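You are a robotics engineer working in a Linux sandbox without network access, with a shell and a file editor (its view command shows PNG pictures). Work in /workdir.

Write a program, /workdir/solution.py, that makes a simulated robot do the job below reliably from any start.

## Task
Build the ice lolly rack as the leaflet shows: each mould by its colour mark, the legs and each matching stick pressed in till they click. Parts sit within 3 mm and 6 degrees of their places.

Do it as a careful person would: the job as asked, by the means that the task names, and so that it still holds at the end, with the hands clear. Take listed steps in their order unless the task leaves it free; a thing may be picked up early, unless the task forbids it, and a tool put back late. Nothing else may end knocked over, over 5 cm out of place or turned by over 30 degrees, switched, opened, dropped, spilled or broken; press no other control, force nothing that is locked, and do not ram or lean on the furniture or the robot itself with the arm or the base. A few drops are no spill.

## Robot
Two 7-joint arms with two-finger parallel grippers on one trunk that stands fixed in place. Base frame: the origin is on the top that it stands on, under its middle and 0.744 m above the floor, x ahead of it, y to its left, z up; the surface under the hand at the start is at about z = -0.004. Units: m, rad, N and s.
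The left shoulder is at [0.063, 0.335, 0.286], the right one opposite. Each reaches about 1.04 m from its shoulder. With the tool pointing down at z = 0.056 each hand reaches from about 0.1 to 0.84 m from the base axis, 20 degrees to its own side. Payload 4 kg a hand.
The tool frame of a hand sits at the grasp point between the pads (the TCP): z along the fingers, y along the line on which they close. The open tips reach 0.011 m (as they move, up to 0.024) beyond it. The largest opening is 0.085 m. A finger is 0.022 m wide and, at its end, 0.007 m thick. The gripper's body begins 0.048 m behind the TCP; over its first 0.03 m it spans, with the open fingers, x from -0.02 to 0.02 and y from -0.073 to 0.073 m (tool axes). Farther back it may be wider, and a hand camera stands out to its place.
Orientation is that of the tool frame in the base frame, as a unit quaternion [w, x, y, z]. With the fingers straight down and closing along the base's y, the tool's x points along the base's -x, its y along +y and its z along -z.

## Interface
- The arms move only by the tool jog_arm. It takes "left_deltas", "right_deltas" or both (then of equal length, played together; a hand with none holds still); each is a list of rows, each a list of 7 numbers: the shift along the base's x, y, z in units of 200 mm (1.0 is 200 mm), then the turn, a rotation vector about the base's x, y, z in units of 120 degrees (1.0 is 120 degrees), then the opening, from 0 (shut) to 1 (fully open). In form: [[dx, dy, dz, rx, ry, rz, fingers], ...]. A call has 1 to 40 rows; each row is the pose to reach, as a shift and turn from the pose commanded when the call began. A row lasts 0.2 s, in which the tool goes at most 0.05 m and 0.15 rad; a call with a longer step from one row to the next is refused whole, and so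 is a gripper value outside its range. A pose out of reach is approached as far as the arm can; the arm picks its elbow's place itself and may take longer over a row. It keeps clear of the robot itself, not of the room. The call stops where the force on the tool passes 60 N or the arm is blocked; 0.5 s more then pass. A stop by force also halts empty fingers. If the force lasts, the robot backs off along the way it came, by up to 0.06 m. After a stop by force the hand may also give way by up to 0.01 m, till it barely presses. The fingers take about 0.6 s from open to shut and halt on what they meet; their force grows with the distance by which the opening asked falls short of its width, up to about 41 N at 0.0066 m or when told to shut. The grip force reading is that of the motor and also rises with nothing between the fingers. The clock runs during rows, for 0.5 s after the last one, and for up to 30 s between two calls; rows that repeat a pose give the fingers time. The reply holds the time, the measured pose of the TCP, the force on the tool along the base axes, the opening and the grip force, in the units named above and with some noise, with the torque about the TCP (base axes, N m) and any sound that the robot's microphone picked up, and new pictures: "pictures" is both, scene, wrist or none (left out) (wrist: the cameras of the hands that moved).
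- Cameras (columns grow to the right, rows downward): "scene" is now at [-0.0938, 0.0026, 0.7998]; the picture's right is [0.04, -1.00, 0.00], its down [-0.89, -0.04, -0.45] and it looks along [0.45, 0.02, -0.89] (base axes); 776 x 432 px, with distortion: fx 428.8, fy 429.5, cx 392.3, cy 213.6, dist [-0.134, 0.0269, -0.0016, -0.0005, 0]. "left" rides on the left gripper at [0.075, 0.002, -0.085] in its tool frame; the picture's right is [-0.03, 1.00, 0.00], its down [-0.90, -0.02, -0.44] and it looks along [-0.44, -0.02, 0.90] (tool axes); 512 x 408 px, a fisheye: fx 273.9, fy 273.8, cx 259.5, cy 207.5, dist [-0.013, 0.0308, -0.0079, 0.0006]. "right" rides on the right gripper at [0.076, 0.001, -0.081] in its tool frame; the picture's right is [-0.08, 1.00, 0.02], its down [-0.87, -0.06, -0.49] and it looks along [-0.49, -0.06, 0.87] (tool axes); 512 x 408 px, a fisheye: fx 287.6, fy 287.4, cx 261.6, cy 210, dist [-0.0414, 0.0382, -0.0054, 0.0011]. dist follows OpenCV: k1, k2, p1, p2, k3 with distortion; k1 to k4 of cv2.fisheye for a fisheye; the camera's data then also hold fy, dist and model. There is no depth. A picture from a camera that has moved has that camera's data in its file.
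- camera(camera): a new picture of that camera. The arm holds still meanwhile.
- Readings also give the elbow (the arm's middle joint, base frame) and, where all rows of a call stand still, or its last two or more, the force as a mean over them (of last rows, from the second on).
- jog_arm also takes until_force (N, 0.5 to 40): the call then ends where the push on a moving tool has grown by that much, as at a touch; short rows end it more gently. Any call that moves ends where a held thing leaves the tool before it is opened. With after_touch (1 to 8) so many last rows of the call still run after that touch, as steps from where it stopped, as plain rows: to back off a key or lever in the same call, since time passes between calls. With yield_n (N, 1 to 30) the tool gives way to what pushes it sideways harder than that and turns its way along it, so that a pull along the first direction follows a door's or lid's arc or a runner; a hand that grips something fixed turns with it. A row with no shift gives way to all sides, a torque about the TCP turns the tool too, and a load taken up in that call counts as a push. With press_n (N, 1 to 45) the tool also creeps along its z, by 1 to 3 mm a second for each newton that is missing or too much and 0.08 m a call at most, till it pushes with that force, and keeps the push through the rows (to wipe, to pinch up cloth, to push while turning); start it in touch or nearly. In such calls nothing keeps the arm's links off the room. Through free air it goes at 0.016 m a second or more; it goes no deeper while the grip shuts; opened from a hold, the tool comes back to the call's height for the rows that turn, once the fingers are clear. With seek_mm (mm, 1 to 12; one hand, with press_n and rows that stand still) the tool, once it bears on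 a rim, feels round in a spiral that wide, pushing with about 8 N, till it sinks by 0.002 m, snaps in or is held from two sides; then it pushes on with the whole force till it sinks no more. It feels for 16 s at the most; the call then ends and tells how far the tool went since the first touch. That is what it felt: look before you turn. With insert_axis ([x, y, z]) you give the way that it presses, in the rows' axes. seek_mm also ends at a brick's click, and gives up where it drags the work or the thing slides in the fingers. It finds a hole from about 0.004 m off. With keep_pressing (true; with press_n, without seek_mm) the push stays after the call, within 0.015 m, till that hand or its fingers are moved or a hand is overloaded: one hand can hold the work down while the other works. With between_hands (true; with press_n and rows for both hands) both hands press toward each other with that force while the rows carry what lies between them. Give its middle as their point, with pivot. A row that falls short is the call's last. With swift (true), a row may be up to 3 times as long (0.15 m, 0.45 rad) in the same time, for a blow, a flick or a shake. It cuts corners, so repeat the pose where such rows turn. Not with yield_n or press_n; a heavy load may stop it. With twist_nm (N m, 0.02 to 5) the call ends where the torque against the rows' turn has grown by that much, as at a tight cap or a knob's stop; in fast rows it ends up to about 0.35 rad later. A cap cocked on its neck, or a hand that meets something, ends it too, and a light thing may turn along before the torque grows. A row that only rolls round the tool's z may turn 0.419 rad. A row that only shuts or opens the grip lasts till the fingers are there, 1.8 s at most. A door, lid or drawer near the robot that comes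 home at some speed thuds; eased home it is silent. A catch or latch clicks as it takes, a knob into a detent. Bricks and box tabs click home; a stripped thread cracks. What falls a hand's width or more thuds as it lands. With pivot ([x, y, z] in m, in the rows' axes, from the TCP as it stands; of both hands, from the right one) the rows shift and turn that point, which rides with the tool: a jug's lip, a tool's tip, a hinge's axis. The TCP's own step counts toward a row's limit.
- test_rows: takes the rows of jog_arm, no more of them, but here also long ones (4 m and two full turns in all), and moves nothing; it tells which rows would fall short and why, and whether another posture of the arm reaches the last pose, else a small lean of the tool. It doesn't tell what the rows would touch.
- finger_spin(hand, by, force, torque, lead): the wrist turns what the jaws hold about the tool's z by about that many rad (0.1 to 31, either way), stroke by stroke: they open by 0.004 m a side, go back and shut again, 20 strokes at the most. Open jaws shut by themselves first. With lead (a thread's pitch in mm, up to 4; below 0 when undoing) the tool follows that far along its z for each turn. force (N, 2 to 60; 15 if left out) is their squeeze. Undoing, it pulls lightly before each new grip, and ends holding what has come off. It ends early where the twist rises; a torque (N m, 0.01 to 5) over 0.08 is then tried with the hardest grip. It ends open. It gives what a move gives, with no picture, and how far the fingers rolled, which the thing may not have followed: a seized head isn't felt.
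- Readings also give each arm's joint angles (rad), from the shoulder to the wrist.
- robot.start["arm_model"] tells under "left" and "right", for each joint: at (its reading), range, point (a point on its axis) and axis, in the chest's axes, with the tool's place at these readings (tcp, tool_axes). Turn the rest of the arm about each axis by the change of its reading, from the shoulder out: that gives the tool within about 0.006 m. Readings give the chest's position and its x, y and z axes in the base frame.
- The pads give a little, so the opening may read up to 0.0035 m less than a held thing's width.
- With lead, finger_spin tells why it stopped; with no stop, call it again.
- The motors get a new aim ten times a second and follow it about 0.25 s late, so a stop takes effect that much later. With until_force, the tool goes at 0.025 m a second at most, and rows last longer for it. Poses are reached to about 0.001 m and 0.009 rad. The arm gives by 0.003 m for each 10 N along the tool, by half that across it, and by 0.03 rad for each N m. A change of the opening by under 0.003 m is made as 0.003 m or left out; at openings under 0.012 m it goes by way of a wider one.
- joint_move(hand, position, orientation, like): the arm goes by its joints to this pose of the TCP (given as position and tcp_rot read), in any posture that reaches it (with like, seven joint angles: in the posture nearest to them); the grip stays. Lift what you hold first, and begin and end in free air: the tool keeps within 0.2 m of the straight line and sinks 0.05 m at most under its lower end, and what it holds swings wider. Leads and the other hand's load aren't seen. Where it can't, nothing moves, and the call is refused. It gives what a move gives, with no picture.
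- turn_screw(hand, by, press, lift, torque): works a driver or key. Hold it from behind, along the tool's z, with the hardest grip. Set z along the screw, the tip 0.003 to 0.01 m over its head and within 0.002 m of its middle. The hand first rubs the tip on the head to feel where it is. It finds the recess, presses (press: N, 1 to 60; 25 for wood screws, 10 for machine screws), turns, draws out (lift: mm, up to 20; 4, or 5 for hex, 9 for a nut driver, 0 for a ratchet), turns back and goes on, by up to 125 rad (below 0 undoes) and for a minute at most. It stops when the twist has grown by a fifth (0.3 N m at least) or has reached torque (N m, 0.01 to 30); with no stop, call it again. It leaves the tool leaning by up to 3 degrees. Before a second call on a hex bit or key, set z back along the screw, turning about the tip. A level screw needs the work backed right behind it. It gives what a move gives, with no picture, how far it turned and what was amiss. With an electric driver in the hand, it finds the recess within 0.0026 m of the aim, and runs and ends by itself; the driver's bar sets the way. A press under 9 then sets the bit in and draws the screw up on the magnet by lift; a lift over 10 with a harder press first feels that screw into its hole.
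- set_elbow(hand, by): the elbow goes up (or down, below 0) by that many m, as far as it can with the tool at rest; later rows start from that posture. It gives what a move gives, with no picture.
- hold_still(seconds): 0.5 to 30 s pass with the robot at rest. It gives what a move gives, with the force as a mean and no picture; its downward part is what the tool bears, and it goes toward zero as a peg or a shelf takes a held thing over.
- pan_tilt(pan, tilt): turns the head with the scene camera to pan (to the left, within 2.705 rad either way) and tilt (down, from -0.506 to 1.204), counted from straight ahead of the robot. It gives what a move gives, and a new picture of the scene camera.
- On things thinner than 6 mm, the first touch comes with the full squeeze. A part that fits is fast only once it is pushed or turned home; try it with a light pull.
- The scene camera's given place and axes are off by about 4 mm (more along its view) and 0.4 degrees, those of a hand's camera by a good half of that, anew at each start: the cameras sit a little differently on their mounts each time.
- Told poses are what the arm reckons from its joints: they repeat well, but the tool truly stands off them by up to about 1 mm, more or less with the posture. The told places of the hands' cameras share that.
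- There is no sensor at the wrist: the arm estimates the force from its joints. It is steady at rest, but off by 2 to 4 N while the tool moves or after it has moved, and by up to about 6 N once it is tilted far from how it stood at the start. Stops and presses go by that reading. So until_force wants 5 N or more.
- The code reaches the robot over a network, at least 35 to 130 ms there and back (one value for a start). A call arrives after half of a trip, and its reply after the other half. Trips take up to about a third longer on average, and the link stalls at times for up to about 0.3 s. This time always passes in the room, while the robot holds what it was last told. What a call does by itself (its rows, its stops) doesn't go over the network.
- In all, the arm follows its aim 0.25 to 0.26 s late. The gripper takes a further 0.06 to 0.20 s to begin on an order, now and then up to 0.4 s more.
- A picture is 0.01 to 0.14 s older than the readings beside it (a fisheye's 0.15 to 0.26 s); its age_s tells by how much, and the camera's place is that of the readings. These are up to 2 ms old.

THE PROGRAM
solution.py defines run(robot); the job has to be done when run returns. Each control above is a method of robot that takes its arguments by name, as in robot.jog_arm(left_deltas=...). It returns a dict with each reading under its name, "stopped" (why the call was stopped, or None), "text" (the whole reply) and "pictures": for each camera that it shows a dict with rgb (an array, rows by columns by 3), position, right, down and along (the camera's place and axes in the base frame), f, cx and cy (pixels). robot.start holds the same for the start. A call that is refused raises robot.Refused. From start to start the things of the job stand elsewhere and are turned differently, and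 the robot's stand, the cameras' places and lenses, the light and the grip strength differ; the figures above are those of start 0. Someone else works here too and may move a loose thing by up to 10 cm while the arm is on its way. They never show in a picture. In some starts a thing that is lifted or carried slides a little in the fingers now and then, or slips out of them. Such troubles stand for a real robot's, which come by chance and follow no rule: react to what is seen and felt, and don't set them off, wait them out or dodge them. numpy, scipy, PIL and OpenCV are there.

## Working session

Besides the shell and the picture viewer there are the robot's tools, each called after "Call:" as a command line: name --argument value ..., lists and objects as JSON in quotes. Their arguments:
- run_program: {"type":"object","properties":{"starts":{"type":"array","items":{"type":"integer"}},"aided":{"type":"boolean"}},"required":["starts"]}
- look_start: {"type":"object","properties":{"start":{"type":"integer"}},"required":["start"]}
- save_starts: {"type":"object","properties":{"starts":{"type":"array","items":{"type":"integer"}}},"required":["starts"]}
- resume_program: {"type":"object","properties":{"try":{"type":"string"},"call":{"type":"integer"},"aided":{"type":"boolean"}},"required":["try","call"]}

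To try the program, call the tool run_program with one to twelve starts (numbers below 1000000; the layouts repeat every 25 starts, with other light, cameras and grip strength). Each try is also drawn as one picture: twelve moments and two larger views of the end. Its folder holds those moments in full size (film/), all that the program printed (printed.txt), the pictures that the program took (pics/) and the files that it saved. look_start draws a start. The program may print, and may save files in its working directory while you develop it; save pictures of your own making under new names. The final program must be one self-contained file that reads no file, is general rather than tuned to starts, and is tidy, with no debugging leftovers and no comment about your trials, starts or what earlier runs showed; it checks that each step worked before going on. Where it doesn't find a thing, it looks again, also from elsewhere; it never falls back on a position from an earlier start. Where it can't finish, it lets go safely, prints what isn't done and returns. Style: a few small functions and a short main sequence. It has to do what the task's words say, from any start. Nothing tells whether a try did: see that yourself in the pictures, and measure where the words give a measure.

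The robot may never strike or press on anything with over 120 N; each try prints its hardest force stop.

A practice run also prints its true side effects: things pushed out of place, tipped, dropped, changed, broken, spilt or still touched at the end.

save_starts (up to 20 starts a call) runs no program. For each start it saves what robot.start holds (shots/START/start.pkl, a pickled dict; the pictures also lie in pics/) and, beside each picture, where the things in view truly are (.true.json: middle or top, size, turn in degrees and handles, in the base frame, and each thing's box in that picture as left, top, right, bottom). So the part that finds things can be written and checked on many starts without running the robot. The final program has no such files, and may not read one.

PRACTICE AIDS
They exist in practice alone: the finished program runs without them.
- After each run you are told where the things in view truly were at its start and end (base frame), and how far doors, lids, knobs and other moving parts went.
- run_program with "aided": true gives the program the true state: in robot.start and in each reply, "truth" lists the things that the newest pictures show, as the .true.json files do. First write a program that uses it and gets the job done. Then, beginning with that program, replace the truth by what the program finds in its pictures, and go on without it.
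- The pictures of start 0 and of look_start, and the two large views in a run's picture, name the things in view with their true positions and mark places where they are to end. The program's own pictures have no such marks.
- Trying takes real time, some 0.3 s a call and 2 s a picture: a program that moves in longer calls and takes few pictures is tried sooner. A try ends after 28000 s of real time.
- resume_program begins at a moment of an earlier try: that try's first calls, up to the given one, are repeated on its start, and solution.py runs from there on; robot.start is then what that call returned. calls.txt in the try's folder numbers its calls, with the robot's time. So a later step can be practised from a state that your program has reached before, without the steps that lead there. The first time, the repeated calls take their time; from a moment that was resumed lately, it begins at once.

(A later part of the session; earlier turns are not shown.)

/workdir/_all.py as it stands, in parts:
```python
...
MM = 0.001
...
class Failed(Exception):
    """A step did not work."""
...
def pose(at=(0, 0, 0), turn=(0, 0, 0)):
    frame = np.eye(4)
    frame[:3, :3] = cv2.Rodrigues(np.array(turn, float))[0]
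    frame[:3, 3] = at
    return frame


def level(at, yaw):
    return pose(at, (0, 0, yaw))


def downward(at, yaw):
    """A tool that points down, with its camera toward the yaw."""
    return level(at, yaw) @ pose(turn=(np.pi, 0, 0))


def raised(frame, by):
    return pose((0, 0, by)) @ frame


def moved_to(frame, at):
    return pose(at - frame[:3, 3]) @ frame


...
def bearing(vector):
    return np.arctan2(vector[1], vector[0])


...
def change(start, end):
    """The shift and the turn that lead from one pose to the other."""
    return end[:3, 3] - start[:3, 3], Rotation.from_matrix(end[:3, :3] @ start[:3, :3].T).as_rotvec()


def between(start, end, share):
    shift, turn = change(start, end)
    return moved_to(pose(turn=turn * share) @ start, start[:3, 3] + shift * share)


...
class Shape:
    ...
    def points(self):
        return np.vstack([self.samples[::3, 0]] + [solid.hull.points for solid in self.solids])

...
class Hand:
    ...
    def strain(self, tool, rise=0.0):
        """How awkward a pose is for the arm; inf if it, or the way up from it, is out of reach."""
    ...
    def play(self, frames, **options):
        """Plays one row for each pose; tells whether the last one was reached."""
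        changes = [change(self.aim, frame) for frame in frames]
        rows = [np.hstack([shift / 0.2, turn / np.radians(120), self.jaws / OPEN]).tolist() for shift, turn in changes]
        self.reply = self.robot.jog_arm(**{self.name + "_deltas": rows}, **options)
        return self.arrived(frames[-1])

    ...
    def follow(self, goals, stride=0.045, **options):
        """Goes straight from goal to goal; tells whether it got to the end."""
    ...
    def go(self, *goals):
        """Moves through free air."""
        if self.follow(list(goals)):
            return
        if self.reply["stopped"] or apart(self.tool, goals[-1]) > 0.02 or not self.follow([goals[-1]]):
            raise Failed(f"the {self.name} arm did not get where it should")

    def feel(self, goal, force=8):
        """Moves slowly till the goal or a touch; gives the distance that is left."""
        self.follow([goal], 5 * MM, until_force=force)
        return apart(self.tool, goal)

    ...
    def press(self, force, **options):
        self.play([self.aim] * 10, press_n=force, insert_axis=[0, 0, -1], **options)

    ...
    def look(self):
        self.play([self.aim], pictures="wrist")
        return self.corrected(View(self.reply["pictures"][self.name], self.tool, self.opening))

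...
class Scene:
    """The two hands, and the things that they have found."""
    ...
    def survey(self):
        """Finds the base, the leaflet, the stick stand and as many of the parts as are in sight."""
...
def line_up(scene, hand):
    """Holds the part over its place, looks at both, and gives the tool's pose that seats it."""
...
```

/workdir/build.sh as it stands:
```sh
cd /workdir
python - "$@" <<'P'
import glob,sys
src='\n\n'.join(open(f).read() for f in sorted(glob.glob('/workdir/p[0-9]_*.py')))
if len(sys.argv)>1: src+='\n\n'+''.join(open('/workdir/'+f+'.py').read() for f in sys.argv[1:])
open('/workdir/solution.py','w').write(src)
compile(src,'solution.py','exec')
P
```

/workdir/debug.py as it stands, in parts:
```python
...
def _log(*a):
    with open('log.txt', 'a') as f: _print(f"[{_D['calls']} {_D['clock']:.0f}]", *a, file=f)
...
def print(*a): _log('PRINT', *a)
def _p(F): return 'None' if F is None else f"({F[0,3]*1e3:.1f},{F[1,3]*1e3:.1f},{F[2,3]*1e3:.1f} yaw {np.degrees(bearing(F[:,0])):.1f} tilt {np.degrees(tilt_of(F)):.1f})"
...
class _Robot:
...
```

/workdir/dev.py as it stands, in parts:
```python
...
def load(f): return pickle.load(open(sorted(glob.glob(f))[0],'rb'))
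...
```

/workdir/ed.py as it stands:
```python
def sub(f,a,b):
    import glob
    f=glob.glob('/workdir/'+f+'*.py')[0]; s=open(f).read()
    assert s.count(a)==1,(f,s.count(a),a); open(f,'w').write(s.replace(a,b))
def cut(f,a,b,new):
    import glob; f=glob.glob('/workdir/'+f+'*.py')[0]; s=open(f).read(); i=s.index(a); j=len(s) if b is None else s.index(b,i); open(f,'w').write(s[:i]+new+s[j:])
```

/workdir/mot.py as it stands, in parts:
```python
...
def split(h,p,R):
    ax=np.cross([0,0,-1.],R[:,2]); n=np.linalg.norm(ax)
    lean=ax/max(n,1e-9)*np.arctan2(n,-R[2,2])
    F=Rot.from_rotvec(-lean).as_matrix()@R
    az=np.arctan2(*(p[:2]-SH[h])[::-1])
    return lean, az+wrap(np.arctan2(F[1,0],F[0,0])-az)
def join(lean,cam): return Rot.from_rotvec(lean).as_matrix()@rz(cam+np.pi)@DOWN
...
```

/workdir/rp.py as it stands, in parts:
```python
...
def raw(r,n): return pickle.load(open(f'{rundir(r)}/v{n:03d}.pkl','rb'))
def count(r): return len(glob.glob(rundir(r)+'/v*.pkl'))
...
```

```bash
cd /workdir && cat x2.py; cat res.py; cat res.sh; cat res.json | cut -c1-300; cat rp.py; cat t23.py; cat off.sh; cat sv.py; cat dry.py
```

```text
def run(robot):
    r=_Robot(robot); _l=_log
    globals()['_log']=lambda *a:None
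    sc=Scene(r); L=sc.left; L.jaws=0
    T=downward((0.3515,0.1750,0.1136),np.radians(-3.8))
    for along in (0,1,-1,2,-2,3,-3):
        for across in (-1.8,-0.9,0,0.9,1.8):
            A=T@pose((along*MM,-across*MM,0))
            L.play([raised(A,.004)]*4); F0=np.array(L.reply['left_ft_force']); M0=np.array(L.reply['left_wrist_torque'])
            L.follow([raised(A,-.0035)],MM,until_force=5); st=L.reply['stopped']; h=L.reply.get('heard')
            L.play([L.aim]*3)
            _l(along,across,(apply(inv(T),L.tool[:3,3])*(1e3,-1e3,-1e3)).round(1),np.degrees(change(T,L.tool)[1]).round(2),'F',(L.reply['left_ft_force']-F0).round(1),'M',(L.reply['left_wrist_torque']-M0).round(2),'T' if st else '',h or '')
            if h: return
            L.play([raised(L.aim,.006)]*2)
        L.look(); _l([(t['centre'],t['yaw'],t['tilt']) for t in L.reply['truth'] if 'leg' in t['name']])
# ======== resume wrapper: state from the view taken at the resumed call
import glob as _glob, json as _json
def _survey(sc):
    spec = _json.load(open('/workdir/res.json'))
    st = _pk.load(open(f"/workdir/runs/{spec['run']}/v{spec['view']:03d}.pkl", 'rb'))['state']
    sc.table, sc.middle = st['table'], st['middle']; size = _D['size'] = st['size']
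    sc.base = make_base(size); sc.base.frame = st['things'][0][1]
    sc.stand, plate = make_stand(size), make_plate(size, sc.base)
    sc.parts = [make_leg(size, sc.base, k) for k in SOCKETS] + [plate] + [make_mould(size, plate, c) for c in HUES]
    sc.plate, sc.site = plate, make_site(size, sc.base)
    sc.parts += [make_stick(size, m, c) for m, c in zip(sc.parts[3:], HUES)]
    sc.legs, sc.moulds, sc.sticks = sc.parts[:2], sc.parts[3:11], sc.parts[11:]
    sc.things = [sc.base, make_leaflet(), sc.stand] + sc.parts
    for t, (name, F, inr) in zip(sc.things, st['things']):
        t.frame = F
        t.built = inr
    sc.room = level(sc.things[1].frame[:3, 3], bearing(sc.things[1].frame[:, 0]))
    sc.bare, sc.spots = _pk.load(open(f"/workdir/runs/{spec['run']}/ground.pkl", 'rb'))
    for h in sc.hands:
        H = st['hands'][h.name]; h.camera_error, h.hold, h.jaws, h.purpose = H['error'], H['hold'], H['grip'], H.get('purpose', 'seat')
        h.part = None if H['part'] is None else sc.things[H['part']]
Scene.survey = _survey
cd /workdir; echo "{\"run\":\"$1\",\"view\":$2}" > res.json; sh build.sh debug res; python -c "
import pickle;print('call',pickle.load(open('runs/$1/v%03d.pkl'%$2,'rb'))['call'])"
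{"run":"014_start101","view":42}
from dev import *
import _all
class Fake:
    start=pickle.load(open('/workdir/shots/0/start.pkl','rb'))
def rundir(r): return sorted(glob.glob(f'/workdir/runs/*{r}' if 'start' in str(r) else f'/workdir/runs/*_start{r}'))[-1]
def raw(r,n): return pickle.load(open(f'{rundir(r)}/v{n:03d}.pkl','rb'))
def count(r): return len(glob.glob(rundir(r)+'/v*.pkl'))
def getview(r,n):
    P=raw(r,n); P['rgb']=cv2.imdecode(P['rgb'],1); v=View(P,P['tool'],P['opening']); v.P=P; v.n=n
    e=raw(r,min(count(r),max(n,6)))['state']['hands'][P['hand']]['error']; v.frame=pose(-v.tool[:3,:3]@e)@v.told; return v
def getviews(r,a,b): return [getview(r,n) for n in range(a,b+1)]
def scene_at(r,n):
    st=raw(r,n)['state']; sc=Scene(Fake); sc.table,sc.middle=st['table'],st['middle']; size=sc.size=st['size']
    sc.base=make_base(size); sc.base.frame=st['things'][0][1]
    sc.stand,plate=make_stand(size),make_plate(size,sc.base)
    sc.parts=[make_leg(size,sc.base,k) for k in SOCKETS]+[plate]+[make_mould(size,plate,c) for c in HUES]; sc.parts+=[make_stick(size,m,c) for m,c in zip(sc.parts[3:],HUES)]
    sc.plate, sc.site = plate, make_site(size, sc.base)
    sc.legs, sc.moulds, sc.sticks = sc.parts[:2], sc.parts[3:11], sc.parts[11:]
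    sc.things=[sc.base,make_leaflet(),sc.stand]+sc.parts
    for t,(name,F,inr) in zip(sc.things,st['things']):
        assert t.name==name; t.frame=F
        t.built=inr
    for h in sc.hands:
        H=st['hands'][h.name]; h.aim=H['aim']; h.hold=H['hold']; h.part=None if H['part'] is None else sc.things[H['part']]
    sc.room = level(sc.things[1].frame[:3, 3], bearing(sc.things[1].frame[:, 0]))
    sc.get=lambda n:[t for t in sc.things if t.name==n][0]
    return sc
def pf(F): return 'None' if F is None else f"({F[0,3]*1e3:.1f},{F[1,3]*1e3:.1f},{F[2,3]*1e3:.1f} yaw {np.degrees(bearing(F[:,0])):.1f} tilt {np.degrees(tilt_of(F)):.1f})"
if __name__=='__main__':
    # rp.py run scale cols n1 n2 ... [name filter]
    r=sys.argv[1]; scale=float(sys.argv[2]); cols=int(sys.argv[3]); ns=[int(a) for a in sys.argv[4:] if a.isdigit()]; names=[a for a in sys.argv[4:] if not a.isdigit()]
    ims=[]
    for n in ns:
        v=getview(r,n); items=[]
        if names:
            sc=scene_at(r,n) if len(v.P['state']['things'])>5 and v.P['state']['things'][2][1] is not None else scene_at(r,18) if count(r)>17 else pickle.load(open(f'sv/{r[-3:]}.pkl','rb')); sc.screened([v],*[t for t in sc.others() if any(k in t.name or k=='all' for k in names)]); items=[((t.look if t.stands else t.fallen or t.look).shape,t.frame) for t in sc.others() if any(k in t.name or k=='all' for k in names)]
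        ims.append(label(draw(v,items,scale)[::-1,::-1],n))
    sheet(ims,cols)
def crop(v,items,at,half=60,scale=4,gain=130):
    i=draw(v,items,scale,gain); u,w=(v.project(np.array(at))*scale).astype(int); h=int(half*scale)
    i=cv2.copyMakeBorder(i,h,h,h,h,cv2.BORDER_CONSTANT); u=np.clip(u,0,512*scale-1); w=np.clip(w,0,408*scale-1); return i[int(w):int(w)+2*h,int(u):int(u)+2*h][::-1,::-1]
def truth_of(v,name):
    ts=[t for t in v.P['truth'] or [] if name in t['name']]; return ts[0] if ts else None
# residual camera translation (tool axes) from true poses of upright moulds' mouths
from rp import *
def one(r):
    out={}
    N=count(r); size=raw(r,N)['state']['size']; sc=scene_at(r,N); mouth=sc.moulds[0].mouth.shape
    A={'left':[],'right':[]}
    for n in range(18,N+1):
        v=getview(r,n); sc=scene_at(r,n); sc.screened([v],*sc.moulds)
        for t in v.P['truth'] or []:
            if 'mould' in t['name'] and t['tilt']==0:
                m=sc.get(t['name'])
                if any(h.part is m for h in sc.hands) or sc.get(t['name'].replace('mould','stick')).built: continue
                F=level(np.add(t['centre'],(0,0,.05*size)),np.radians(t['yaw']+90))
                if norm((F[:3,3]-v.tool[:3,3])[:2])>.13: continue
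                M=fit(mouth,F,[v],'dark',(.003,.003,0,0,0,.01,0),(6,4,3,2,2))
                if M.support>.6:
                    e=(M.frame[:3,3]-F[:3,3])@v.tool[:3,:3]; d=(F[:3,3]-v.frame[:3,3])@v.tool[:3,:3]
                    if norm(e)<.005: A[v.P['hand']].append((e,d))
    for h,L in A.items():
        if len(L)<15: continue
        e,d=map(np.array,zip(*L)); M=np.vstack([np.column_stack([1+0*d[:,0],0*d[:,0],-d[:,0]/d[:,2]-.38]),np.column_stack([0*d[:,0],1+0*d[:,0],-d[:,1]/d[:,2]])]); b=np.r_[e[:,0],e[:,1]]
        x=np.linalg.lstsq(M,b,rcond=None)[0]
        print(r,h,len(L),*(x*1e3).round(2),'rms',(np.std(b-M@x)*1e3).round(2),'calib',*(raw(r,N)['state']['hands'][h]['error']*1e3).round(2))
for r in sys.argv[1:]: one(r)
# off.sh script starts... : runs script on two cores
s=$1; shift; a=""; b=""; k=0; for x in "$@"; do if [ $((k%2)) = 0 ]; then a="$a $x"; else b="$b $x"; fi; k=$((k+1)); done
python -c "import dev"; (OMP_NUM_THREADS=1 python $s $a > a.txt 2>&1 & OMP_NUM_THREADS=1 python $s $b > b.txt 2>&1; wait); for f in a.txt b.txt; do if grep -q Traceback $f; then tail -7 $f; else grep -v REACH $f; fi; done
# offline survey replay: sv.py out run...  -> states in sv/<run>.pkl
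from rp import *
import _all
def resurvey(r):
    vs=getviews(r,1,17); sc=Scene(Fake); sc.overview=lambda:vs[:4]; sc.circle=lambda *a,**k:vs[4:7]; sc.sweep=lambda:vs[7:17]
    sup={}; old=_all.recognise
    def rec(th,*a): m=old(th,*a); sup[id(th)]=m.support; return m
    _all.recognise=rec; sc.survey(); _all.recognise=old
    del sc.overview,sc.circle,sc.sweep
    T={}
    for v in vs:
        for t in v.P['truth'] or []: T[t['name'],round(t['centre'][1],2) if 'leg' in t['name'] else 0]=t
    return sc,sup,list(T.values())
if __name__=='__main__':
  os.makedirs('sv',exist_ok=True)
  for r in sys.argv[1:]:
    sc,sup,T=resurvey(r); pickle.dump(sc,open(f'sv/{r}.pkl','wb')); out=[]
    for t in [sc.stand]+sc.parts:
        nm=t.name[:3]+t.name.split()[-1][0].upper()
        if t.frame is None: out.append(f'{nm}:MISSING({sup[id(t.look)]:.2f})'); continue
        pts=t.bulk.points; c=apply(t.frame,(pts.min(0)+pts.max(0))/2); ts=[x for x in T if t.name in x['name']]
        e=min([norm(c-x['centre']) for x in ts],default=0)*1e3
        if e>5 or sup[id(t.look)]<t.look.enough+.1 or id(t.fallen) in sup: out.append(f'{nm}:{sup[id(t.look)]:.2f},{sup.get(id(t.fallen),0):.2f}/{e:.0f}mm')
    z0=min([x['foot_top_z'][0] for x in T if 'leg' in x['name']],default=0)-.005; s0=[x['size'][0]/.252 for x in T if 'plate' in x['name']]
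    print(r,'table err %.1f'%((sc.table-z0)*1e3),'size err %.3f'%(sc.legs[0].width/.006-(s0[0] if s0 else 1)),*out,flush=True)
# dry run of the job logic with a kinematic fake robot
from rp import *
import _all
class Dry:
    class Refused(Exception): pass
    def __init__(s,sc): s.sc=sc; s.rep=dict(Fake.start); s.cmd={h.name:h.aim for h in sc.hands}
    def joint_move(s,hand,position,orientation,like):
        s.rep=dict(s.rep); s.rep[hand+'_position']=position; s.rep[hand+'_tcp_rot']=orientation; s.cmd[hand]=pose(position,Rotation.from_quat(np.roll(orientation,-1)).as_rotvec())
        if abs(like[3])>2.55 or abs(like[5])>2.03: print('      LIMIT',like)
        return s.rep
    def set_elbow(s,**k): return s.rep
    def jog_arm(s,**k):
        n='left' if 'left_deltas' in k else 'right'; rows=np.array(k[n+'_deltas']); h=getattr(s.sc,n); assert len(rows)<=40
        Fs=[s.cmd[n]]+[moved_to(pose(turn=r[3:6]*np.radians(120))@s.cmd[n],s.cmd[n][:3,3]+r[:3]*.2) for r in rows]
        for a,b in zip(Fs,Fs[1:]):
            d,t=change(a,b); assert norm(d)<=.05 and norm(t)<=.15,(d,t)
            w=norm(h.wrist(b))
            if not .243<w<.728: print('      REACH',n,round(w,3),pf(b))
        F=s.cmd[n]=Fs[-1]; r=dict(s.rep); r[n+'_position']=F[:3,3]; r[n+'_tcp_rot']=np.roll(Rotation.from_matrix(F[:3,:3]).as_quat(),1)
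        r[n+'_opening']=max(rows[-1,6]*.085,getattr(s,'w',.005)); r[n+'_joint angles']=[0]*6+[-h.side*h.posture(F)[1]]; r['stopped']=None; r['heard']='snap'; r[n+'_elbow']=h.shoulder; s.rep=r; return r
def dry(r,verbose=False):
    sc=pickle.load(open(f'sv/{r}.pkl','rb')); rb=Dry(sc)
    for h in sc.hands: h.robot=rb
    Hand.look=lambda s:None; Scene.check=lambda *a:True; Scene.search=lambda *a:None; Scene.survey=lambda s:None
    S=_all.Scene; mk=lambda robot:sc; mk.survey=S.survey; _all.Scene=mk
    g0=_all.grasp; l0=_all.lay_down
    def grasp(part,g):
        c=crowding(sc,g.tool,g.width)
        if verbose or g.cost>1 or g.purpose=='carry': print('  ',part.name,g.hand.name,g.purpose,pf(g.tool),f'w {g.width*1e3:.0f} cost {g.cost:.2f} crowd {c:.2f} twist {g.hand.posture(g.tool)[1]:.1f} at',(apply(inv(part.frame)@g.tool,(0,0,.024))*1e3).round(),'rack',sum(p.built for p in sc.parts))
        rb.w=g.width; g0(part,g)
    def lay(scene,hand):
        p=hand.part; l0(scene,hand); print('     laid',pf(p.frame),'gap %.0f'%(1e3*min(p.bulk.gap(t.bulk,inv(p.frame)@t.frame) for t in sc.others(p)+[replace(sc.site,frame=sc.site.place)])))
    _all.grasp=grasp; _all.lay_down=lay; print(r,sc.middle); _all.run(rb); _all.Scene=S; _all.grasp=g0; _all.lay_down=l0
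if __name__=='__main__':
    for r in sys.argv[1:]: dry(r)
```

```bash
cd /workdir
python - <<'E'
from ed import sub, cut
sub('p4_','''    def feel(self, goal, force=8):
        """Moves slowly till the goal or a touch; gives the distance that is left."""
        self.follow([goal], 5 * MM, until_force=force)
''','''    def feel(self, goal, gently=False):
        """Moves slowly till the goal or a touch; gives the distance that is left."""
        stride, force = (MM, 6) if gently else (5 * MM, 8)
        self.follow([goal], stride, until_force=force)
''')
sub('p7_','''def enter(hand, tool):''','''def on_corner(hand, tool, end, lean, along, depth, across=0):
    """The tool's pose that has the leg leaning on one lower corner; the offsets from the socket's rim are in mm."""
    corner = pose(hand.part.bulk.points.min(0) * (-end, 0, 1))
    offset = pose((end * along * MM, across * MM, hand.part.entry - depth * MM), (0, end * lean, 0))
    return tool @ hand.hold @ corner @ offset @ inv(hand.hold @ corner)


def slot_in(hand, tool):
    """Sets a corner of the leg in the socket, slides it to the socket's end and tips the leg upright."""
    end = min((1, -1), key=lambda end: hand.strain(on_corner(hand, tool, end, 0.3, 0, 0)))
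    leg_at = partial(on_corner, hand, tool, end)
    hand.go(leg_at(0.3, -10, -5))
    for across in (0, 0.6, -0.6, 1.2, -1.2, 1.8, -1.8, 2.6, -2.6, 3.4, -3.4):
        hand.follow([leg_at(0.3, -10, 3, across)], MM)
        if hand.feel(leg_at(0.3, -10, 6, across), gently=True) < 2 * MM:
            break
    else:
        raise Failed("the leg does not go in")
    hand.follow([leg_at(lean, along, 6, across) for lean, along in ((0.12, -6), (0.12, 3), (0.12, 2.3), (0, 2.3))], 2 * MM)


def enter(hand, tool):''')
sub('p1_','cached_property, lru_cache','cached_property, lru_cache, partial')
E
cat > x2.py <<'E'
def run(robot):
    try: xrun(_Robot(robot))
    except Exception: _log(_tb.format_exc())
def xrun(r):
    _l=_log
    sc=Scene(r); sc.survey(); L=sc.left; leg=L.part
    tool=downward((0.3515,0.1750,0.1136-leg.entry),np.radians(-3.8)); T=tool
    def st(tag,goal):
        _l('X',tag,'off',((L.tool[:3,3]-goal[:3,3])@T[:3,:3]*(1e3,-1e3,-1e3)).round(1),np.degrees(change(goal,L.tool)[1]).round(1),'F',L.reply['left_ft_force'],L.reply.get('heard') or '')
    for k,(ea,ec,ey) in enumerate(((0,1.5,0),(-2,-2,0.7),(2,0.8,-0.7),(-2,-1.2,0),(0,2.5,1),(1,0,0))):
        tool=T@pose((ea*MM,ec*MM,0),(0,0,np.radians(ey))); end=(1,-1)[k%2]
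        _l('X trial',ea,ec,ey,end)
        leg_at=partial(on_corner,L,tool,end)
        L.go(leg_at(0.3,-10,-5)); st('above',leg_at(0.3,-10,0))
        left=L.feel(leg_at(0.3,-10,6),True); st('touch',leg_at(0.3,-10,0)); across=0
        if left>2*MM:
            d=6-left/MM
            for across in (1,-1,2,-2,3,-3,4,-4):
                g=leg_at(0.3,-10,d+2.5,across); L.play([between(raised(L.aim,g[2,3]-L.aim[2,3]),g,s) for s in np.linspace(0,1,3+3*abs(across))]+[g]); L.aim=g; st(f'sweep {across}',g)
                if L.tool[2,3]<g[2,3]+1.2*MM: break
            else: L.go(raised(T,.03)); continue
            left=L.feel(leg_at(0.3,-10,6,across),True); st('in',leg_at(0.3,-10,6,across))
            if left>2*MM: L.go(raised(T,.03)); continue
        for lean,along,dep in ((0.12,-6,6),(0.12,3,6),(0.12,2.3,5),(0,2.3,4)):
            g=leg_at(lean,along,dep,across); L.follow([g],1.5*MM,until_force=12); st(f'lean {lean} {along}',g)
        if L.clicked: return
        T=moved_to(L.tool,np.append(L.tool[:2,3],T[2,3])); _l('X now',_p(T))
        L.look(); _l('X',[(t['centre'],t['yaw'],t['tilt']) for t in L.reply['truth'] if 'leg' in t['name']])
        if k<5: L.follow([raised(L.aim,.012)],2*MM)
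    L.feel(raised(T,-.005),True); st('down',T)
    for f in (18,30,45):
        if not L.clicked: L.press(f); st(f'press {f}',T)
E
echo '{"run":"021_start117","view":23}' > res.json; sh build.sh debug res x2
```

```text
(no output)
```

Call:
resume_program --try "021_start117" --call 99 --aided true

```text
start 117: the program ran to its end; ended at 441 s after 82 calls; force stops 0; side effects: lo leg0 is still touched; picture: runs/023_start117/film.png
truly, at the start (base frame, m): rack plate middle [0.181, -0.089, 0.024], turned 94.0 degrees; red mould middle [0.469, -0.225, 0.055], turned 87.0 degrees; orange mould middle [0.387, -0.282, 0.055], turned 74.0 degrees; yellow mould middle [0.521, -0.401, 0.05], turned -162.0 degrees; green mould middle [0.466, -0.286, 0.055], turned -93.0 degrees; teal mould middle [0.383, -0.409, 0.05], turned -74.0 degrees; blue mould middle [0.393, -0.16, 0.055], turned -93.0 degrees; purple mould middle [0.39, -0.221, 0.055], turned 87.0 degrees; pink mould middle [0.472, -0.164, 0.055], turned 85.0 degrees; rack leg middle [0.307, 0.406, 0.054], turned 85.0 degrees; rack leg middle [0.295, 0.339, 0.054], turned 84.0 degrees; red stick middle [0.409, 0.337, 0.065], turned 100.0 degrees; orange stick middle [0.49, 0.179, 0.03], turned 61.0 degrees; yellow stick middle [0.494, 0.388, 0.065], turned 78.0 degrees; green stick middle [0.488, 0.328, 0.065], turned -99.0 degrees; teal stick middle [0.416, 0.397, 0.065], turned 84.0 degrees
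truly, at the end (base frame, m): rack plate middle [0.181, -0.089, 0.024], turned 94.0 degrees; red mould middle [0.469, -0.225, 0.055], turned 87.0 degrees; orange mould middle [0.387, -0.282, 0.055], turned 74.0 degrees; yellow mould middle [0.521, -0.401, 0.05], turned -162.0 degrees; green mould middle [0.466, -0.286, 0.055], turned -93.0 degrees; teal mould middle [0.383, -0.409, 0.05], turned -74.0 degrees; blue mould middle [0.393, -0.16, 0.055], turned -93.0 degrees; purple mould middle [0.39, -0.221, 0.055], turned 87.0 degrees; pink mould middle [0.472, -0.164, 0.055], turned 85.0 degrees; rack leg middle [0.349, 0.173, 0.056], turned 87.0 degrees; rack leg middle [0.337, -0.059, 0.056], turned 87.0 degrees; red stick middle [0.409, 0.337, 0.065], turned 100.0 degrees; orange stick middle [0.49, 0.179, 0.03], turned 61.0 degrees; yellow stick middle [0.494, 0.388, 0.065], turned 78.0 degrees; green stick middle [0.488, 0.328, 0.065], turned -99.0 degrees; teal stick middle [0.416, 0.398, 0.065], turned 84.0 degrees
```

```bash
cd /workdir && grep -E "\] X|Trace|Error" runs/023_start117/log.txt | cut -c1-150 | sed 's/^\[[0-9]* \([0-9]*\)\] X/\1/; s/  */ /g'
```

```text
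0 trial 0 1.5 0 1
248 above off [-0.5 -0.2 4.7] [ 0.1 -0. 0.1] F [-0.2, -0.2, -1.3] 
250 touch off [-0.4 -0.3 -0.2] [ 0.1 -0.2 0.1] F [0.4, 0.3, 2.5] 
253 sweep 1 off [ 0. -0.9 2.5] [ 0. 0.1 -0. ] F [-1.1, 0.4, 5.2] 
255 sweep -1 off [-0.2 0.3 2.5] [ 0.4 -0. 0. ] F [-1.4, 1.3, 6.7] 
257 sweep 2 off [ 0.3 -1. 2.5] [-0.2 0.1 0.1] F [-1.8, -1.6, 6.9] 
260 sweep -2 off [0.3 1.2 2.5] [ 0.6 -0.1 0.1] F [0.0, 2.8, 7.6] 
263 sweep 3 off [ 0.1 -1.6 2.4] [-0.2 -0.1 0. ] F [-0.9, -1.3, 5.8] 
266 sweep -3 off [0.8 0.8 2.4] [ 0.6 -0.2 0.2] F [-0.1, 3.2, 5.8] 
270 sweep 4 off [ 0.5 -1. 0.4] [-0.3 -0.1 0.1] F [1.7, -1.7, 1.7] 
272 in off [ 0.6 -1. 0.5] [-0.2 -0. 0. ] F [0.7, -2.2, 3.1] 
275 lean 0.12 -6 off [-0.1 -0.5 -0.1] [-0.3 0. 0. ] F [1.1, -2.8, 0.0] 
277 lean 0.12 3 off [-2.4 -0.7 -0.1] [-0.3 0.6 -0.1] F [-4.0, -4.3, 3.7] 
278 lean 0.12 2.3 off [-1.4 -0.6 -0.9] [-0.4 0.7 -0.1] F [-2.7, -4.9, 0.5] 
280 lean 0 2.3 off [-0.6 0. -0. ] [-0.3 0.4 -0.1] F [-1.7, -3.8, -1.0] 
280 now (353.3,177.4,99.3 yaw -3.9 tilt 179.5)
281 [([0.353, 0.176, 0.065], 86.0, 2), ([0.336, -0.058, 0.056], 86.0, 0)]
283 trial -2 -2 0.7 -1
285 above off [0.4 0.4 5.6] [ 0.3 -0.3 0.4] F [1.3, 2.2, -0.5] 
287 touch off [ 0.4 0.1 -0.4] [ 0.4 -0.3 0.4] F [0.8, 0.0, 1.2] 
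289 sweep 1 off [ 0.9 -0.5 2.5] [0.1 0. 0. ] F [1.5, -0.2, 5.3] 
291 sweep -1 off [1. 0.8 2.2] [ 0.5 -0.1 -0. ] F [0.6, 0.7, 6.3] 
294 sweep 2 off [ 0.8 -0.8 2.3] [-0.3 0. -0.1] F [0.0, -0.9, 3.4] 
296 sweep -2 off [1. 1.7 2.2] [ 0.3 -0.1 -0. ] F [2.2, 2.0, 5.2] 
300 sweep 3 off [ 0.8 -0.6 2.4] [-0.5 -0.2 -0. ] F [-2.1, -2.7, 3.8] 
303 sweep -3 off [1. 1.9 2.1] [ 0.5 0. -0.1] F [1.0, 2.4, 7.0] 
307 sweep 4 off [ 0.8 -1.1 2.3] [-0.4 -0.1 -0.2] F [1.3, -2.3, 4.1] 
311 sweep -4 off [1. 1.6 2.2] [ 0.6 0. -0. ] F [-1.2, 2.9, 6.0] 
312 trial 2 0.8 -0.7 1
314 above off [0.5 0.4 4.8] [-0.1 0.2 -0.1] F [0.8, 1.0, -0.8] 
315 touch off [0.2 0.3 0.4] [-0.2 0.1 -0.1] F [1.2, 2.6, 3.1] 
318 sweep 1 off [ 0.3 -0.3 2.5] [-0.3 0.1 -0.1] F [0.0, 0.2, 6.4] 
320 sweep -1 off [0.5 0.3 2.5] [0.3 0.2 0.1] F [-0.5, 1.5, 6.4] 
322 sweep 2 off [ 0.3 -1.1 2.6] [-0.3 0.1 -0.1] F [-0.3, -1.2, 6.3] 
325 sweep -2 off [0.5 0.9 2.6] [ 0.4 0.2 -0.1] F [-1.1, 2.5, 6.4] 
328 sweep 3 off [ 0.4 -1.7 2.5] [-0.3 -0. -0.1] F [0.5, -0.5, 4.7] 
331 sweep -3 off [0.9 0.5 2.3] [ 0.4 -0.1 0.1] F [-1.4, 2.0, 5.0] 
335 sweep 4 off [ 1.1 -1.6 2.3] [-0.4 -0.1 -0.1] F [-0.8, -0.9, 3.9] 
339 sweep -4 off [ 0.5 0.6 -0.2] [ 0.3 -0.1 0.1] F [2.3, 0.4, -0.2] 
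340 in off [0.3 0.6 0.1] [ 0.4 -0.2 0.1] F [2.8, 4.3, -0.3] 
343 lean 0.12 -6 off [-0. 0.4 -0.1] [ 0.7 -0. -0.4] F [1.6, 4.4, 2.4] 
345 lean 0.12 3 off [-3.4 0.5 -0.1] [ 0.4 0.7 -0. ] F [-5.2, 4.0, 2.2] 
347 lean 0.12 2.3 off [-0.3 0.2 -0.3] [ 0.2 0.6 -0.1] F [-3.3, 4.4, 0.3] 
349 lean 0 2.3 off [-0. 0.7 -0.3] [ 0.2 -0.1 -0.5] F [-2.9, 3.8, 0.5] 
349 now (357.4,173.1,99.3 yaw -3.7 tilt 179.7)
350 [([0.357, 0.173, 0.065], 86.0, 2), ([0.337, -0.058, 0.056], 85.0, 0)]
352 trial -2 -1.2 0 -1
353 above off [-0.3 0.3 4.9] [-0.3 0.2 0. ] F [0.1, -0.4, -0.9] 
356 touch off [ 0.5 0.1 -5.5] [-0.1 0.3 0. ] F [3.1, 1.3, 0.5] 
359 lean 0.12 -6 off [ 0.1 -0.1 -0.2] [-0. -0. -0.1] F [-0.5, 0.9, 0.8] 
361 lean 0.12 3 off [2.6 0.2 1.2] [-0.2 -0.9 0.2] F [5.8, -1.0, -0.8] 
363 lean 0.12 2.3 off [0.8 0.1 0.4] [-0. -0.3 0.3] F [5.4, 2.0, -1.9] 
365 lean 0 2.3 off [-1.8 0.2 -0.8] [0. 0.3 0.1] F [1.6, 1.5, 0.8] 
365 now (351.4,174.9,99.3 yaw -3.6 tilt 179.4)
366 [([0.351, 0.174, 0.064], 86.0, 2), ([0.337, -0.058, 0.056], 87.0, 0)]
368 trial 0 2.5 1 1
369 above off [-1.9 -0.3 4.2] [ 0.2 0.4 -0.3] F [-0.2, 1.0, -0.5] 
372 touch off [-1.3 -0.1 0.8] [ 0.3 0.4 -0.4] F [0.3, -0.2, 0.4] 
374 sweep 1 off [-0.8 -0.7 2.3] [-0.2 0.4 0.2] F [-0.8, 0.7, 5.4] 
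376 sweep -1 off [-0.2 0.8 2.4] [0. 0.3 0.2] F [-1.3, 2.6, 5.9] 
378 sweep 2 off [-0.3 -0.9 2.2] [-0.5 0.2 0.1] F [-1.4, -0.4, 4.9] 
381 sweep -2 off [0.3 0.8 2.3] [0.2 0.2 0.3] F [-0.4, 2.4, 4.6] 
384 sweep 3 off [ 0.3 -0.8 2.3] [-0.7 0.1 0.2] F [-0.2, -0.9, 4.0] 
387 sweep -3 off [0.6 0.8 2.3] [ 0.2 -0.2 0.3] F [2.0, 2.8, 4.4] 
391 sweep 4 off [ 1. -1.7 2. ] [-0.5 -0. 0.1] F [0.6, -1.0, 3.9] 
395 sweep -4 off [1.2 0.7 2. ] [ 0.3 -0.2 0.4] F [2.2, 3.5, 5.7] 
396 trial 1 0 0 -1
398 above off [0.1 0.6 4.5] [-0.1 0. 0.2] F [1.6, -0.2, -0.2] 
400 touch off [ 0.4 -0.2 -1.2] [0. 0. 0.2] F [1.8, 0.5, -0.1] 
402 sweep 1 off [ 0.3 -1. 2.6] [-0. 0. 0.] F [0.1, 1.5, 6.6] 
404 sweep -1 off [0.3 0.8 2.6] [0.1 0. 0.1] F [2.0, 1.3, 6.0] 
407 sweep 2 off [ 0.4 -1. 2.8] [-0.5 -0.1 -0.2] F [1.0, -1.5, 2.7] 
410 sweep -2 off [0.3 1.3 2.7] [ 0.1 -0.1 -0.2] F [1.8, 3.0, 6.1] 
413 sweep 3 off [ 0.4 -1.4 2.7] [-0.5 -0.1 -0.2] F [0.6, -3.1, 4.4] 
416 sweep -3 off [0.5 1.6 2.6] [ 0.2 0. -0.3] F [1.8, 2.3, 5.9] 
420 sweep 4 off [ 0.3 -1.2 2.5] [-0.5 -0.1 -0.1] F [0.4, -0.7, 4.2] 
424 sweep -4 off [-0.7 1.3 0.1] [ 0.3 0. -0.2] F [0.1, 3.2, -0.4] 
425 in off [-0.3 1.2 0.4] [ 0.3 0. -0.2] F [1.7, 3.9, 1.3] 
428 lean 0.12 -6 off [-0.3 1.1 0.3] [ 0.3 -0.5 0. ] F [-1.0, 5.6, 2.6] 
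430 lean 0.12 3 off [ 1.1 1. -0.4] [ 0.4 -0.4 0.2] F [1.9, 5.1, -0.1] 
431 lean 0.12 2.3 off [ 0.3 0.8 -0.4] [ 0.2 -0. 0.1] F [0.3, 4.9, -0.2] 
434 lean 0 2.3 off [-0.2 0.8 0.4] [ 0.3 -0.2 0.3] F [0.1, 5.2, 1.9] 
434 now (349.8,171.8,99.3 yaw -3.2 tilt 179.6)
434 [([0.35, 0.172, 0.065], 87.0, 2), ([0.337, -0.058, 0.056], 87.0, 0)]
436 down off [0.1 0.3 7.7] [ 0. -0. 0.2] F [-0.1, 4.6, -0.1] 
439 press 18 off [-0.1 -0.2 2. ] [-0.1 -0.2 -0. ] F [-3.5, 6.3, 17.4] 
441 press 30 off [-1.3 1.6 1. ] [-0.3 -0.1 0.1] F [-5.7, 12.7, 30.1] snap
```

```bash
cd /workdir
cat mv.py; for r in runs/018_* runs/019_* runs/021_*; do echo "$r: $(grep -c 'recognise' $r/log.txt) $(grep -E 'fit inspect' $r/log.txt | awk '{ if ($0 ~ /sup 0\.[01]/) printf "%s %s %s; ", $1,$5,$6 }')"; done | cut -c1-150
```

```text
# mv.py RUN : when did things truly move (aided runs)
from rp import *
for r in sys.argv[1:]:
  last={}
  print('==',r)
  for n in range(1,count(r)+1):
    P=raw(r,n); held=[P['state']['things'][H['part']][0] for H in P['state']['hands'].values() if H['part'] is not None]
    legs=[t for t in P['truth'] or [] if 'leg' in t['name']]
    for t in P['truth'] or []:
        k=t['name']
        if 'leg' in k:
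            if len(legs)<2: continue
            k+=str(legs.index(t))
        c=np.array(t['centre'])
        h=any(x in k for x in held)
        if k in last and norm(c-last[k][1])>0.0035 and not h and not last[k][2]: print('  view',last[k][0],'->',n,'call',P['call'],k,((c-last[k][1])*1e3).round(),'tilt',t.get('tilt'))
        last[k]=(n,c,h)
runs/018_start100: 45 
runs/018_start101: 48 [114 leg sup; 
runs/018_start102: 39 
runs/018_start103: 41 
runs/018_start104: 48 [301 teal stick; [332 blue stick; [350 blue stick; [379 purple stick; [409 pink stick; [439 red stick; [501 yellow stick; [531 g
runs/018_start105: 39 
runs/019_start105: 29 [87 leg sup; 
runs/019_start106: 25 [88 leg sup; [457 purple stick; 
runs/019_start107: 30 [85 leg sup; [130 pink stick; 
runs/019_start108: 31 [652 red stick; [675 red stick; 
runs/019_start109: 33 
runs/019_start110: 27 
runs/019_start111: 30 
runs/019_start112: 27 
runs/019_start113: 22 
runs/019_start114: 23 [103 plate sup; 
runs/019_start115: 33 [188 leg sup; 
runs/019_start116: 29 
runs/021_start113: 26 [682 green stick; 
runs/021_start114: 23 
runs/021_start117: 21 
runs/021_start118: 22 
runs/021_start119: 24 [119 leg sup; 
runs/021_start120: 21 
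runs/021_start121: 24 [121 pink stick; [148 pink stick; 
runs/021_start122: 27 [97 leg sup; [476 purple stick; 
runs/021_start123: 22 
runs/021_start124: 22 
```

```bash
cd /workdir && cat > t24.py <<'E'
# big true moves of things that had not been handled
from rp import *
for r in sorted(glob.glob('runs/01[89]_*')+glob.glob('runs/021_*')):
  r=r[5:]; last={}; handled=set(); out=[]
  for n in range(1,count(r)+1):
    P=raw(r,n); handled|={P['state']['things'][H['part']][0] for H in P['state']['hands'].values() if H['part'] is not None}
    legs=[t for t in P['truth'] or [] if 'leg' in t['name']]
    for t in P['truth'] or []:
        k=t['name']
        if 'leg' in k:
            if len(legs)<2: continue
            k+=str(legs.index(t))
        c=np.array(t['centre'])
        if k in last and norm(c-last[k][1])>0.015 and abs(c[2]-last[k][1][2])<.004 and not any(x in k for x in handled): out.append(f"{last[k][0]}>{n} {k} {norm(c-last[k][1])*1e3:.0f}")
        last[k]=(n,c)
  if out: print(r,'; '.join(out[:4]))
E
python t24.py
```

```text
019_start105 28>29 orange stick 281
019_start108 60>61 teal stick 350
019_start109 30>31 orange stick 415
019_start111 99>100 yellow stick 134
019_start113 19>20 green mould 231
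019_start115 31>32 orange stick 419
019_start116 19>20 orange stick 25; 30>31 orange stick 396
021_start113 19>20 green mould 231; 68>70 blue stick 319; 96>97 green stick 81
021_start118 25>26 orange stick 421
021_start119 19>20 pink mould 239
021_start122 101>102 yellow stick 131
021_start124 25>26 orange stick 421
```

```bash
cd /workdir && python mv.py 019_start105 019_start106 019_start107 021_start122 021_start119 019_start116 | grep -E "==|leg|plate|19 -> 20" | head -30; for r in 019_start105 019_start106 021_start122; do grep -E -A5 'fit inspect leg sup 0.[01]' runs/$r/log.txt | grep -v view | cut -c1-150; done
```

```text
== 019_start105
== 019_start106
== 019_start107
== 021_start122
== 021_start119
  view 19 -> 20 call 81 pink mould [  91. -221.    0.] tilt 0
  view 24 -> 26 call 116 rack leg0 [ -65. -362.    2.] tilt 0
== 019_start116
  view 19 -> 20 call 86 orange stick [ 16. -19.   0.] tilt 106
[87 208]   fit inspect leg sup 0.10 seen 94 moved [ 0.6  3.4 -0.2] [ 0.   0.  -3.1] err [11.1 67.6 -0.1] dyaw 21.3 truetilt 0 age 0
[94 221]    set_elbow left [0.115, 0.2322, 0.6912] -> [0.115, 0.2308, 0.691] [ 0.   0.  -0.1] None
[97 228]   recognise leg  sup 0.79 seen 94 (295.0,105.8,90.6 yaw -2.9 tilt 0.0) err [ 0.  -0.2  0.3] dyaw 0.1 truetilt 0 age 0 0.2s
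[88 220]   fit inspect leg sup 0.08 seen 94 moved [-2.2 -3.1 -0. ] [  0.    0.  -12.4] err [  2.9 -78.9  -1.3] dyaw -18.2 truetilt 0 age 0
[98 242]   recognise leg  sup 0.79 seen 94 (235.6,443.1,90.8 yaw -1.2 tilt 0.0) err [ 0.6  0.1 -0. ] dyaw 0.8 truetilt 0 age 0 0.2s
[98 242]   grip leg left (239.7,443.0,94.9 yaw -1.2 tilt 170.3) w 6.4 cost 0.32 crowd 0.00 seat at [  0.  -0. -20.] 0.0s
[97 325]   fit inspect leg sup 0.16 seen 94 moved [ 3.7 -1.5  0.3] [0.  0.  0.9] err [ 18.5 -91.3   0.8] dyaw -11.0 truetilt 0 age 0
[106 344]   recognise leg  sup 0.72 seen 94 (203.7,466.9,95.6 yaw -75.8 tilt 0.0) err [-0.3 -0.1  1.9] dyaw 0.2 truetilt 0 age 0 0.5s
[106 344]   grip leg left (202.7,470.9,99.8 yaw 104.2 tilt 170.3) w 6.4 cost 0.37 crowd 0.00 seat at [ -0.  -0. -20.] 0.1s
```

```bash
cd /workdir && ls runs/021_start117 | grep -v '^v0'; for r in runs/018_* runs/019_* runs/021_*; do echo -n "${r: -3}: $(grep -E 'fit line_up base' $r/log.txt | head -3 | awk '{printf "%s ", $7}')| "; done; echo; cat > t25.py <<'E'
from rp import *
import json
for s in range(100,125):
    r=str(s); 
    d=[x for x in sorted(glob.glob(f'runs/*_start{s}')) if len(glob.glob(x+'/v*.pkl'))>17][-1]; r=d[5:]
    T={}
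    for f in glob.glob(f'shots/{s-100}/pics/*.true.json'):
        J=json.load(open(f)); J=J if isinstance(J,list) else J.get('things',J)
        for t in J: T[t['name']]=t
    U={}
    for n in range(1,18):
        for t in raw(r,n)['truth'] or []: U[t['name']]=t
    print(s,[(k,int(1e3*norm(np.subtract(T[k]['centre'],U[k]['centre'])))) for k in T if k in U and 'leg' not in k and norm(np.subtract(T[k]['centre'],U[k]['centre']))>.012],end='; ')
E
python t25.py 2>&1 | tail -3 | cut -c1-900
```

```text
calls.txt
film
film.png
ground.pkl
log.txt
pics
printed.txt
solution.py
100: 0.74 0.69 0.69 | 101: 0.75 | 102: 0.80 0.69 0.00 | 103: 0.77 0.62 0.00 | 104: 0.86 0.60 0.00 | 105: | 105: 0.80 0.64 0.00 | 106: 0.87 0.82 0.00 | 107: 0.81 0.62 0.00 | 108: 0.86 0.73 0.00 | 109: 0.84 0.66 0.00 | 110: 0.86 0.63 0.00 | 111: 0.79 0.70 0.00 | 112: 0.87 0.64 0.00 | 113: | 114: 0.85 0.78 0.78 | 115: 0.84 0.61 0.00 | 116: 0.84 0.48 0.00 | 113: 0.83 0.32 0.00 | 114: 0.86 0.62 0.00 | 117: 0.84 0.75 0.60 | 118: 0.72 0.40 0.00 | 119: 0.87 0.75 0.00 | 120: 0.80 0.80 0.81 | 121: 0.88 0.48 0.00 | 122: 0.63 0.29 0.00 | 123: 0.83 0.51 0.00 | 124: 0.48 0.74 0.00 | 
100 []; 101 []; 102 []; 103 []; 104 []; 105 []; 106 []; 107 []; 108 []; 109 []; 110 []; 111 []; 112 []; 113 []; 114 []; 115 []; 116 []; 117 []; 118 []; 119 []; 120 []; 121 []; 122 []; 123 []; 124 []; 
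```

```bash
cd /workdir
for r in 118 123 124; do grep -E -A12 "BUILD_IN teal stick" runs/021_start$r/log.txt | grep -E -A2 "LINE_UP" | cut -c1-150; done
cat > x2.py <<'E'
def run(robot):
    try: xrun(_Robot(robot))
    except Exception: _log(_tb.format_exc())
def xrun(r):
    _l=_log
    sc=Scene(r); sc.survey(); L=[h for h in sc.hands if h.part][0]; P=L.part
    T=line_up(sc,L)
    Y=level((0,0,0),bearing(T[:,0]))[:3,:3]
    def st(tag):
        _l('X',tag,'off',((L.tool[:3,3]-T[:3,3])@Y*1e3).round(1),'F',L.reply[L.name+'_ft_force'],L.reply.get('heard') or '',[l[-130:] for l in L.reply['text'].split('\n') if 'seek' in l or 'felt' in l])
    def tr():
        L.go(raised(L.aim,0.01),raised(T,.095),pose(Y@(-.03,.025,0))@raised(T,.095)); L.look(); _l('X',[((np.array(t['centre'])-(L.tool if 'stick' in t['name'] else T)[:3,3])@Y*1e3,t['tilt']) for t in L.reply['truth'] if 'teal' in t['name']]); L.go(raised(T,.095))
    tr()
    for x,y in ((0,0),(2,0),(3.5,0),(-2,0),(-3.5,0),(0,2),(0,3.5),(0,-2),(0,-3.5)):
        A=pose(Y@(x*MM,y*MM,0))@T
        L.go(raised(A,.05)); L.follow([raised(A,-.003)],2*MM,until_force=6); st(f'probe {x} {y}'); L.go(raised(A,.05))
    tr()
    for x,y in ((4,0),(0,4),(-3,-3),(-5,2)):
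        A=pose(Y@(x*MM,y*MM,0))@T
        L.go(raised(A,.05)); L.follow([raised(A,-.003)],2*MM,until_force=6); st(f'touch {x} {y}')
        L.press(10,seek_mm=7); st('seek')
        if L.clicked: return
        L.press(1); tr()
E

```

```text
[344 728] LINE_UP left
[346 731]   view 66 left (341.2,108.4,232.3 yaw 19.9 tilt 180.0)
[346 731]   fit line_up teal stick sup 0.34 seen 31 moved [-1.2 -0.4  0.1] [ 0. -0.  0.] err [-1.4 -0.2 -0.2] dyaw -1.1 truetilt 1 age 0
[343 709] LINE_UP left
[345 712]   view 66 left (349.1,11.6,241.9 yaw 2.9 tilt 179.7)
[345 712]   fit line_up teal stick sup 0.54 seen 36 moved [-2.6 -0.1 -0.6] [-0.   0.1 -0. ] err [-1.9  0.3 -2. ] dyaw 0.9 truetilt 0 age 0
[364 794] LINE_UP left
[366 798]   view 66 left (376.7,-139.4,254.0 yaw 0.3 tilt 179.7)
[366 798]   fit line_up teal stick sup 0.35 seen 41 moved [-0.8 -0.  -0.2] [-0.  0. -0.] err [-1.4 -0.6  1.9] dyaw 0.3 truetilt 0 age 0
```

```bash
cd /workdir && echo '{"run":"021_start123","view":66}' > res.json; sh build.sh debug res x2
```

```text
(no output)
```

Call:
resume_program --try "021_start123" --call 345 --aided true

```text
start 123: the program ran to its end; ended at 783 s after 40 calls; force stops 0; side effects: lo teal stick is still touched; picture: runs/024_start123/film.png
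truly, at the start (base frame, m): rack plate middle [0.235, -0.467, 0.022], turned -100.0 degrees; red mould middle [0.375, -0.419, 0.049], turned 99.0 degrees; orange mould middle [0.453, -0.359, 0.049], turned -91.0 degrees; yellow mould middle [0.519, -0.447, 0.044], turned 109.0 degrees; green mould middle [0.375, -0.359, 0.049], turned -90.0 degrees; teal mould middle [0.375, -0.479, 0.049], turned 90.0 degrees; blue mould middle [0.453, -0.419, 0.049], turned 90.0 degrees; purple mould middle [0.375, -0.299, 0.049], turned -90.0 degrees; pink mould middle [0.464, -0.212, 0.044], turned 120.0 degrees; rack leg middle [0.232, 0.261, 0.048], turned -29.0 degrees; rack leg middle [0.25, 0.184, 0.048], turned 174.0 degrees; red stick middle [0.358, 0.209, 0.059], turned 92.0 degrees; orange stick middle [0.438, 0.153, 0.059], turned 93.0 degrees; yellow stick middle [0.431, 0.332, 0.059], turned 111.0 degrees; green stick middle [0.433, 0.272, 0.059], turned 106.0 degrees; teal stick middle [0.436, 0.212, 0.059], turned 83.0 degrees
truly, at the end (base frame, m): rack plate middle [0.317, -0.069, 0.101], turned -87.0 degrees; red mould middle [0.277, 0.007, 0.062], turned 92.0 degrees; orange mould middle [0.28, -0.045, 0.062], turned -88.0 degrees; yellow mould middle [0.282, -0.097, 0.062], turned 92.0 degrees; green mould middle [0.285, -0.149, 0.062], turned -88.0 degrees; teal mould middle [0.349, 0.01, 0.062], turned 92.0 degrees; blue mould middle [0.352, -0.041, 0.062], turned 92.0 degrees; purple mould middle [0.355, -0.094, 0.062], turned -88.0 degrees; pink mould middle [0.357, -0.146, 0.062], turned 92.0 degrees; rack leg middle [0.323, -0.183, 0.049], turned -87.0 degrees; rack leg middle [0.313, 0.046, 0.049], turned -87.0 degrees; red stick middle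 [0.358, 0.209, 0.059], turned 93.0 degrees; orange stick middle [0.438, 0.154, 0.059], turned 93.0 degrees; yellow stick middle [0.431, 0.332, 0.059], turned 111.0 degrees; green stick middle [0.433, 0.272, 0.059], turned 106.0 degrees; teal stick middle [0.349, 0.01, 0.103], turned 92.0 degrees
```

```bash
cd /workdir; grep -E "\] X|Trace|Error|fit" runs/024_start123/log.txt | cut -c1-250 | sed 's/^\[[0-9]* \([0-9]*\)\] X/\1/; s/  */ /g'
```

```text
[2 714] fit line_up teal stick sup 0.54 seen 36 moved [-2.5 -0.1 -0.6] [-0. 0.1 0. ] err [-1.5 -0.4 -2. ] dyaw 0.9 truetilt 0 age 0
[2 714] fit line_up teal mould sup 0.76 seen 32 moved [-0.2 -0.8 0. ] [ 0. 0. -0.2] err [-0.4 0.2 -1.3] dyaw -0.4 truetilt 0 age 0
716 [(array([ -2.3779, -0.2209, -85.3164]), 0), (array([ -1.3166, -0.3413, -44.3 ]), 0)]
722 probe 0 0 off [ 0.1 0.1 31.3] F [-2.2, -0.3, 1.2] []
726 probe 2 0 off [ 1.7 0.3 31.3] F [-1.3, -0.7, 2.6] []
731 probe 3.5 0 off [ 2.9 -0.6 31.3] F [-0.7, 1.3, 1.6] []
736 probe -2 0 off [-0.7 0.5 31.1] F [0.3, 0.2, 2.0] []
741 probe -3.5 0 off [-2.3 0.3 31.9] F [-0.1, -0.9, 0.7] []
746 probe 0 2 off [-0.7 1.7 30.6] F [-0.5, -1.0, 3.1] []
751 probe 0 3.5 off [ 0.3 2.6 30.5] F [-2.0, -0.9, 2.3] []
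756 probe 0 -2 off [-0.4 -0.5 30.5] F [-1.3, 0.3, 2.2] []
761 probe 0 -3.5 off [ 0.9 -2.4 30.4] F [-1.5, 2.1, 2.4] []
766 [(array([ -1.3341, 0.7333, -85.3164]), 1), (array([ -1.8027, -0.0192, -44.3 ]), 1)]
774 touch 4 0 off [3.8 0.6 5.3] F [-0.9, -1.3, 2.3] []
783 seek off [-1.2 -2. 0.2] F [-1.6, 0.0, 0.7] snap []
```

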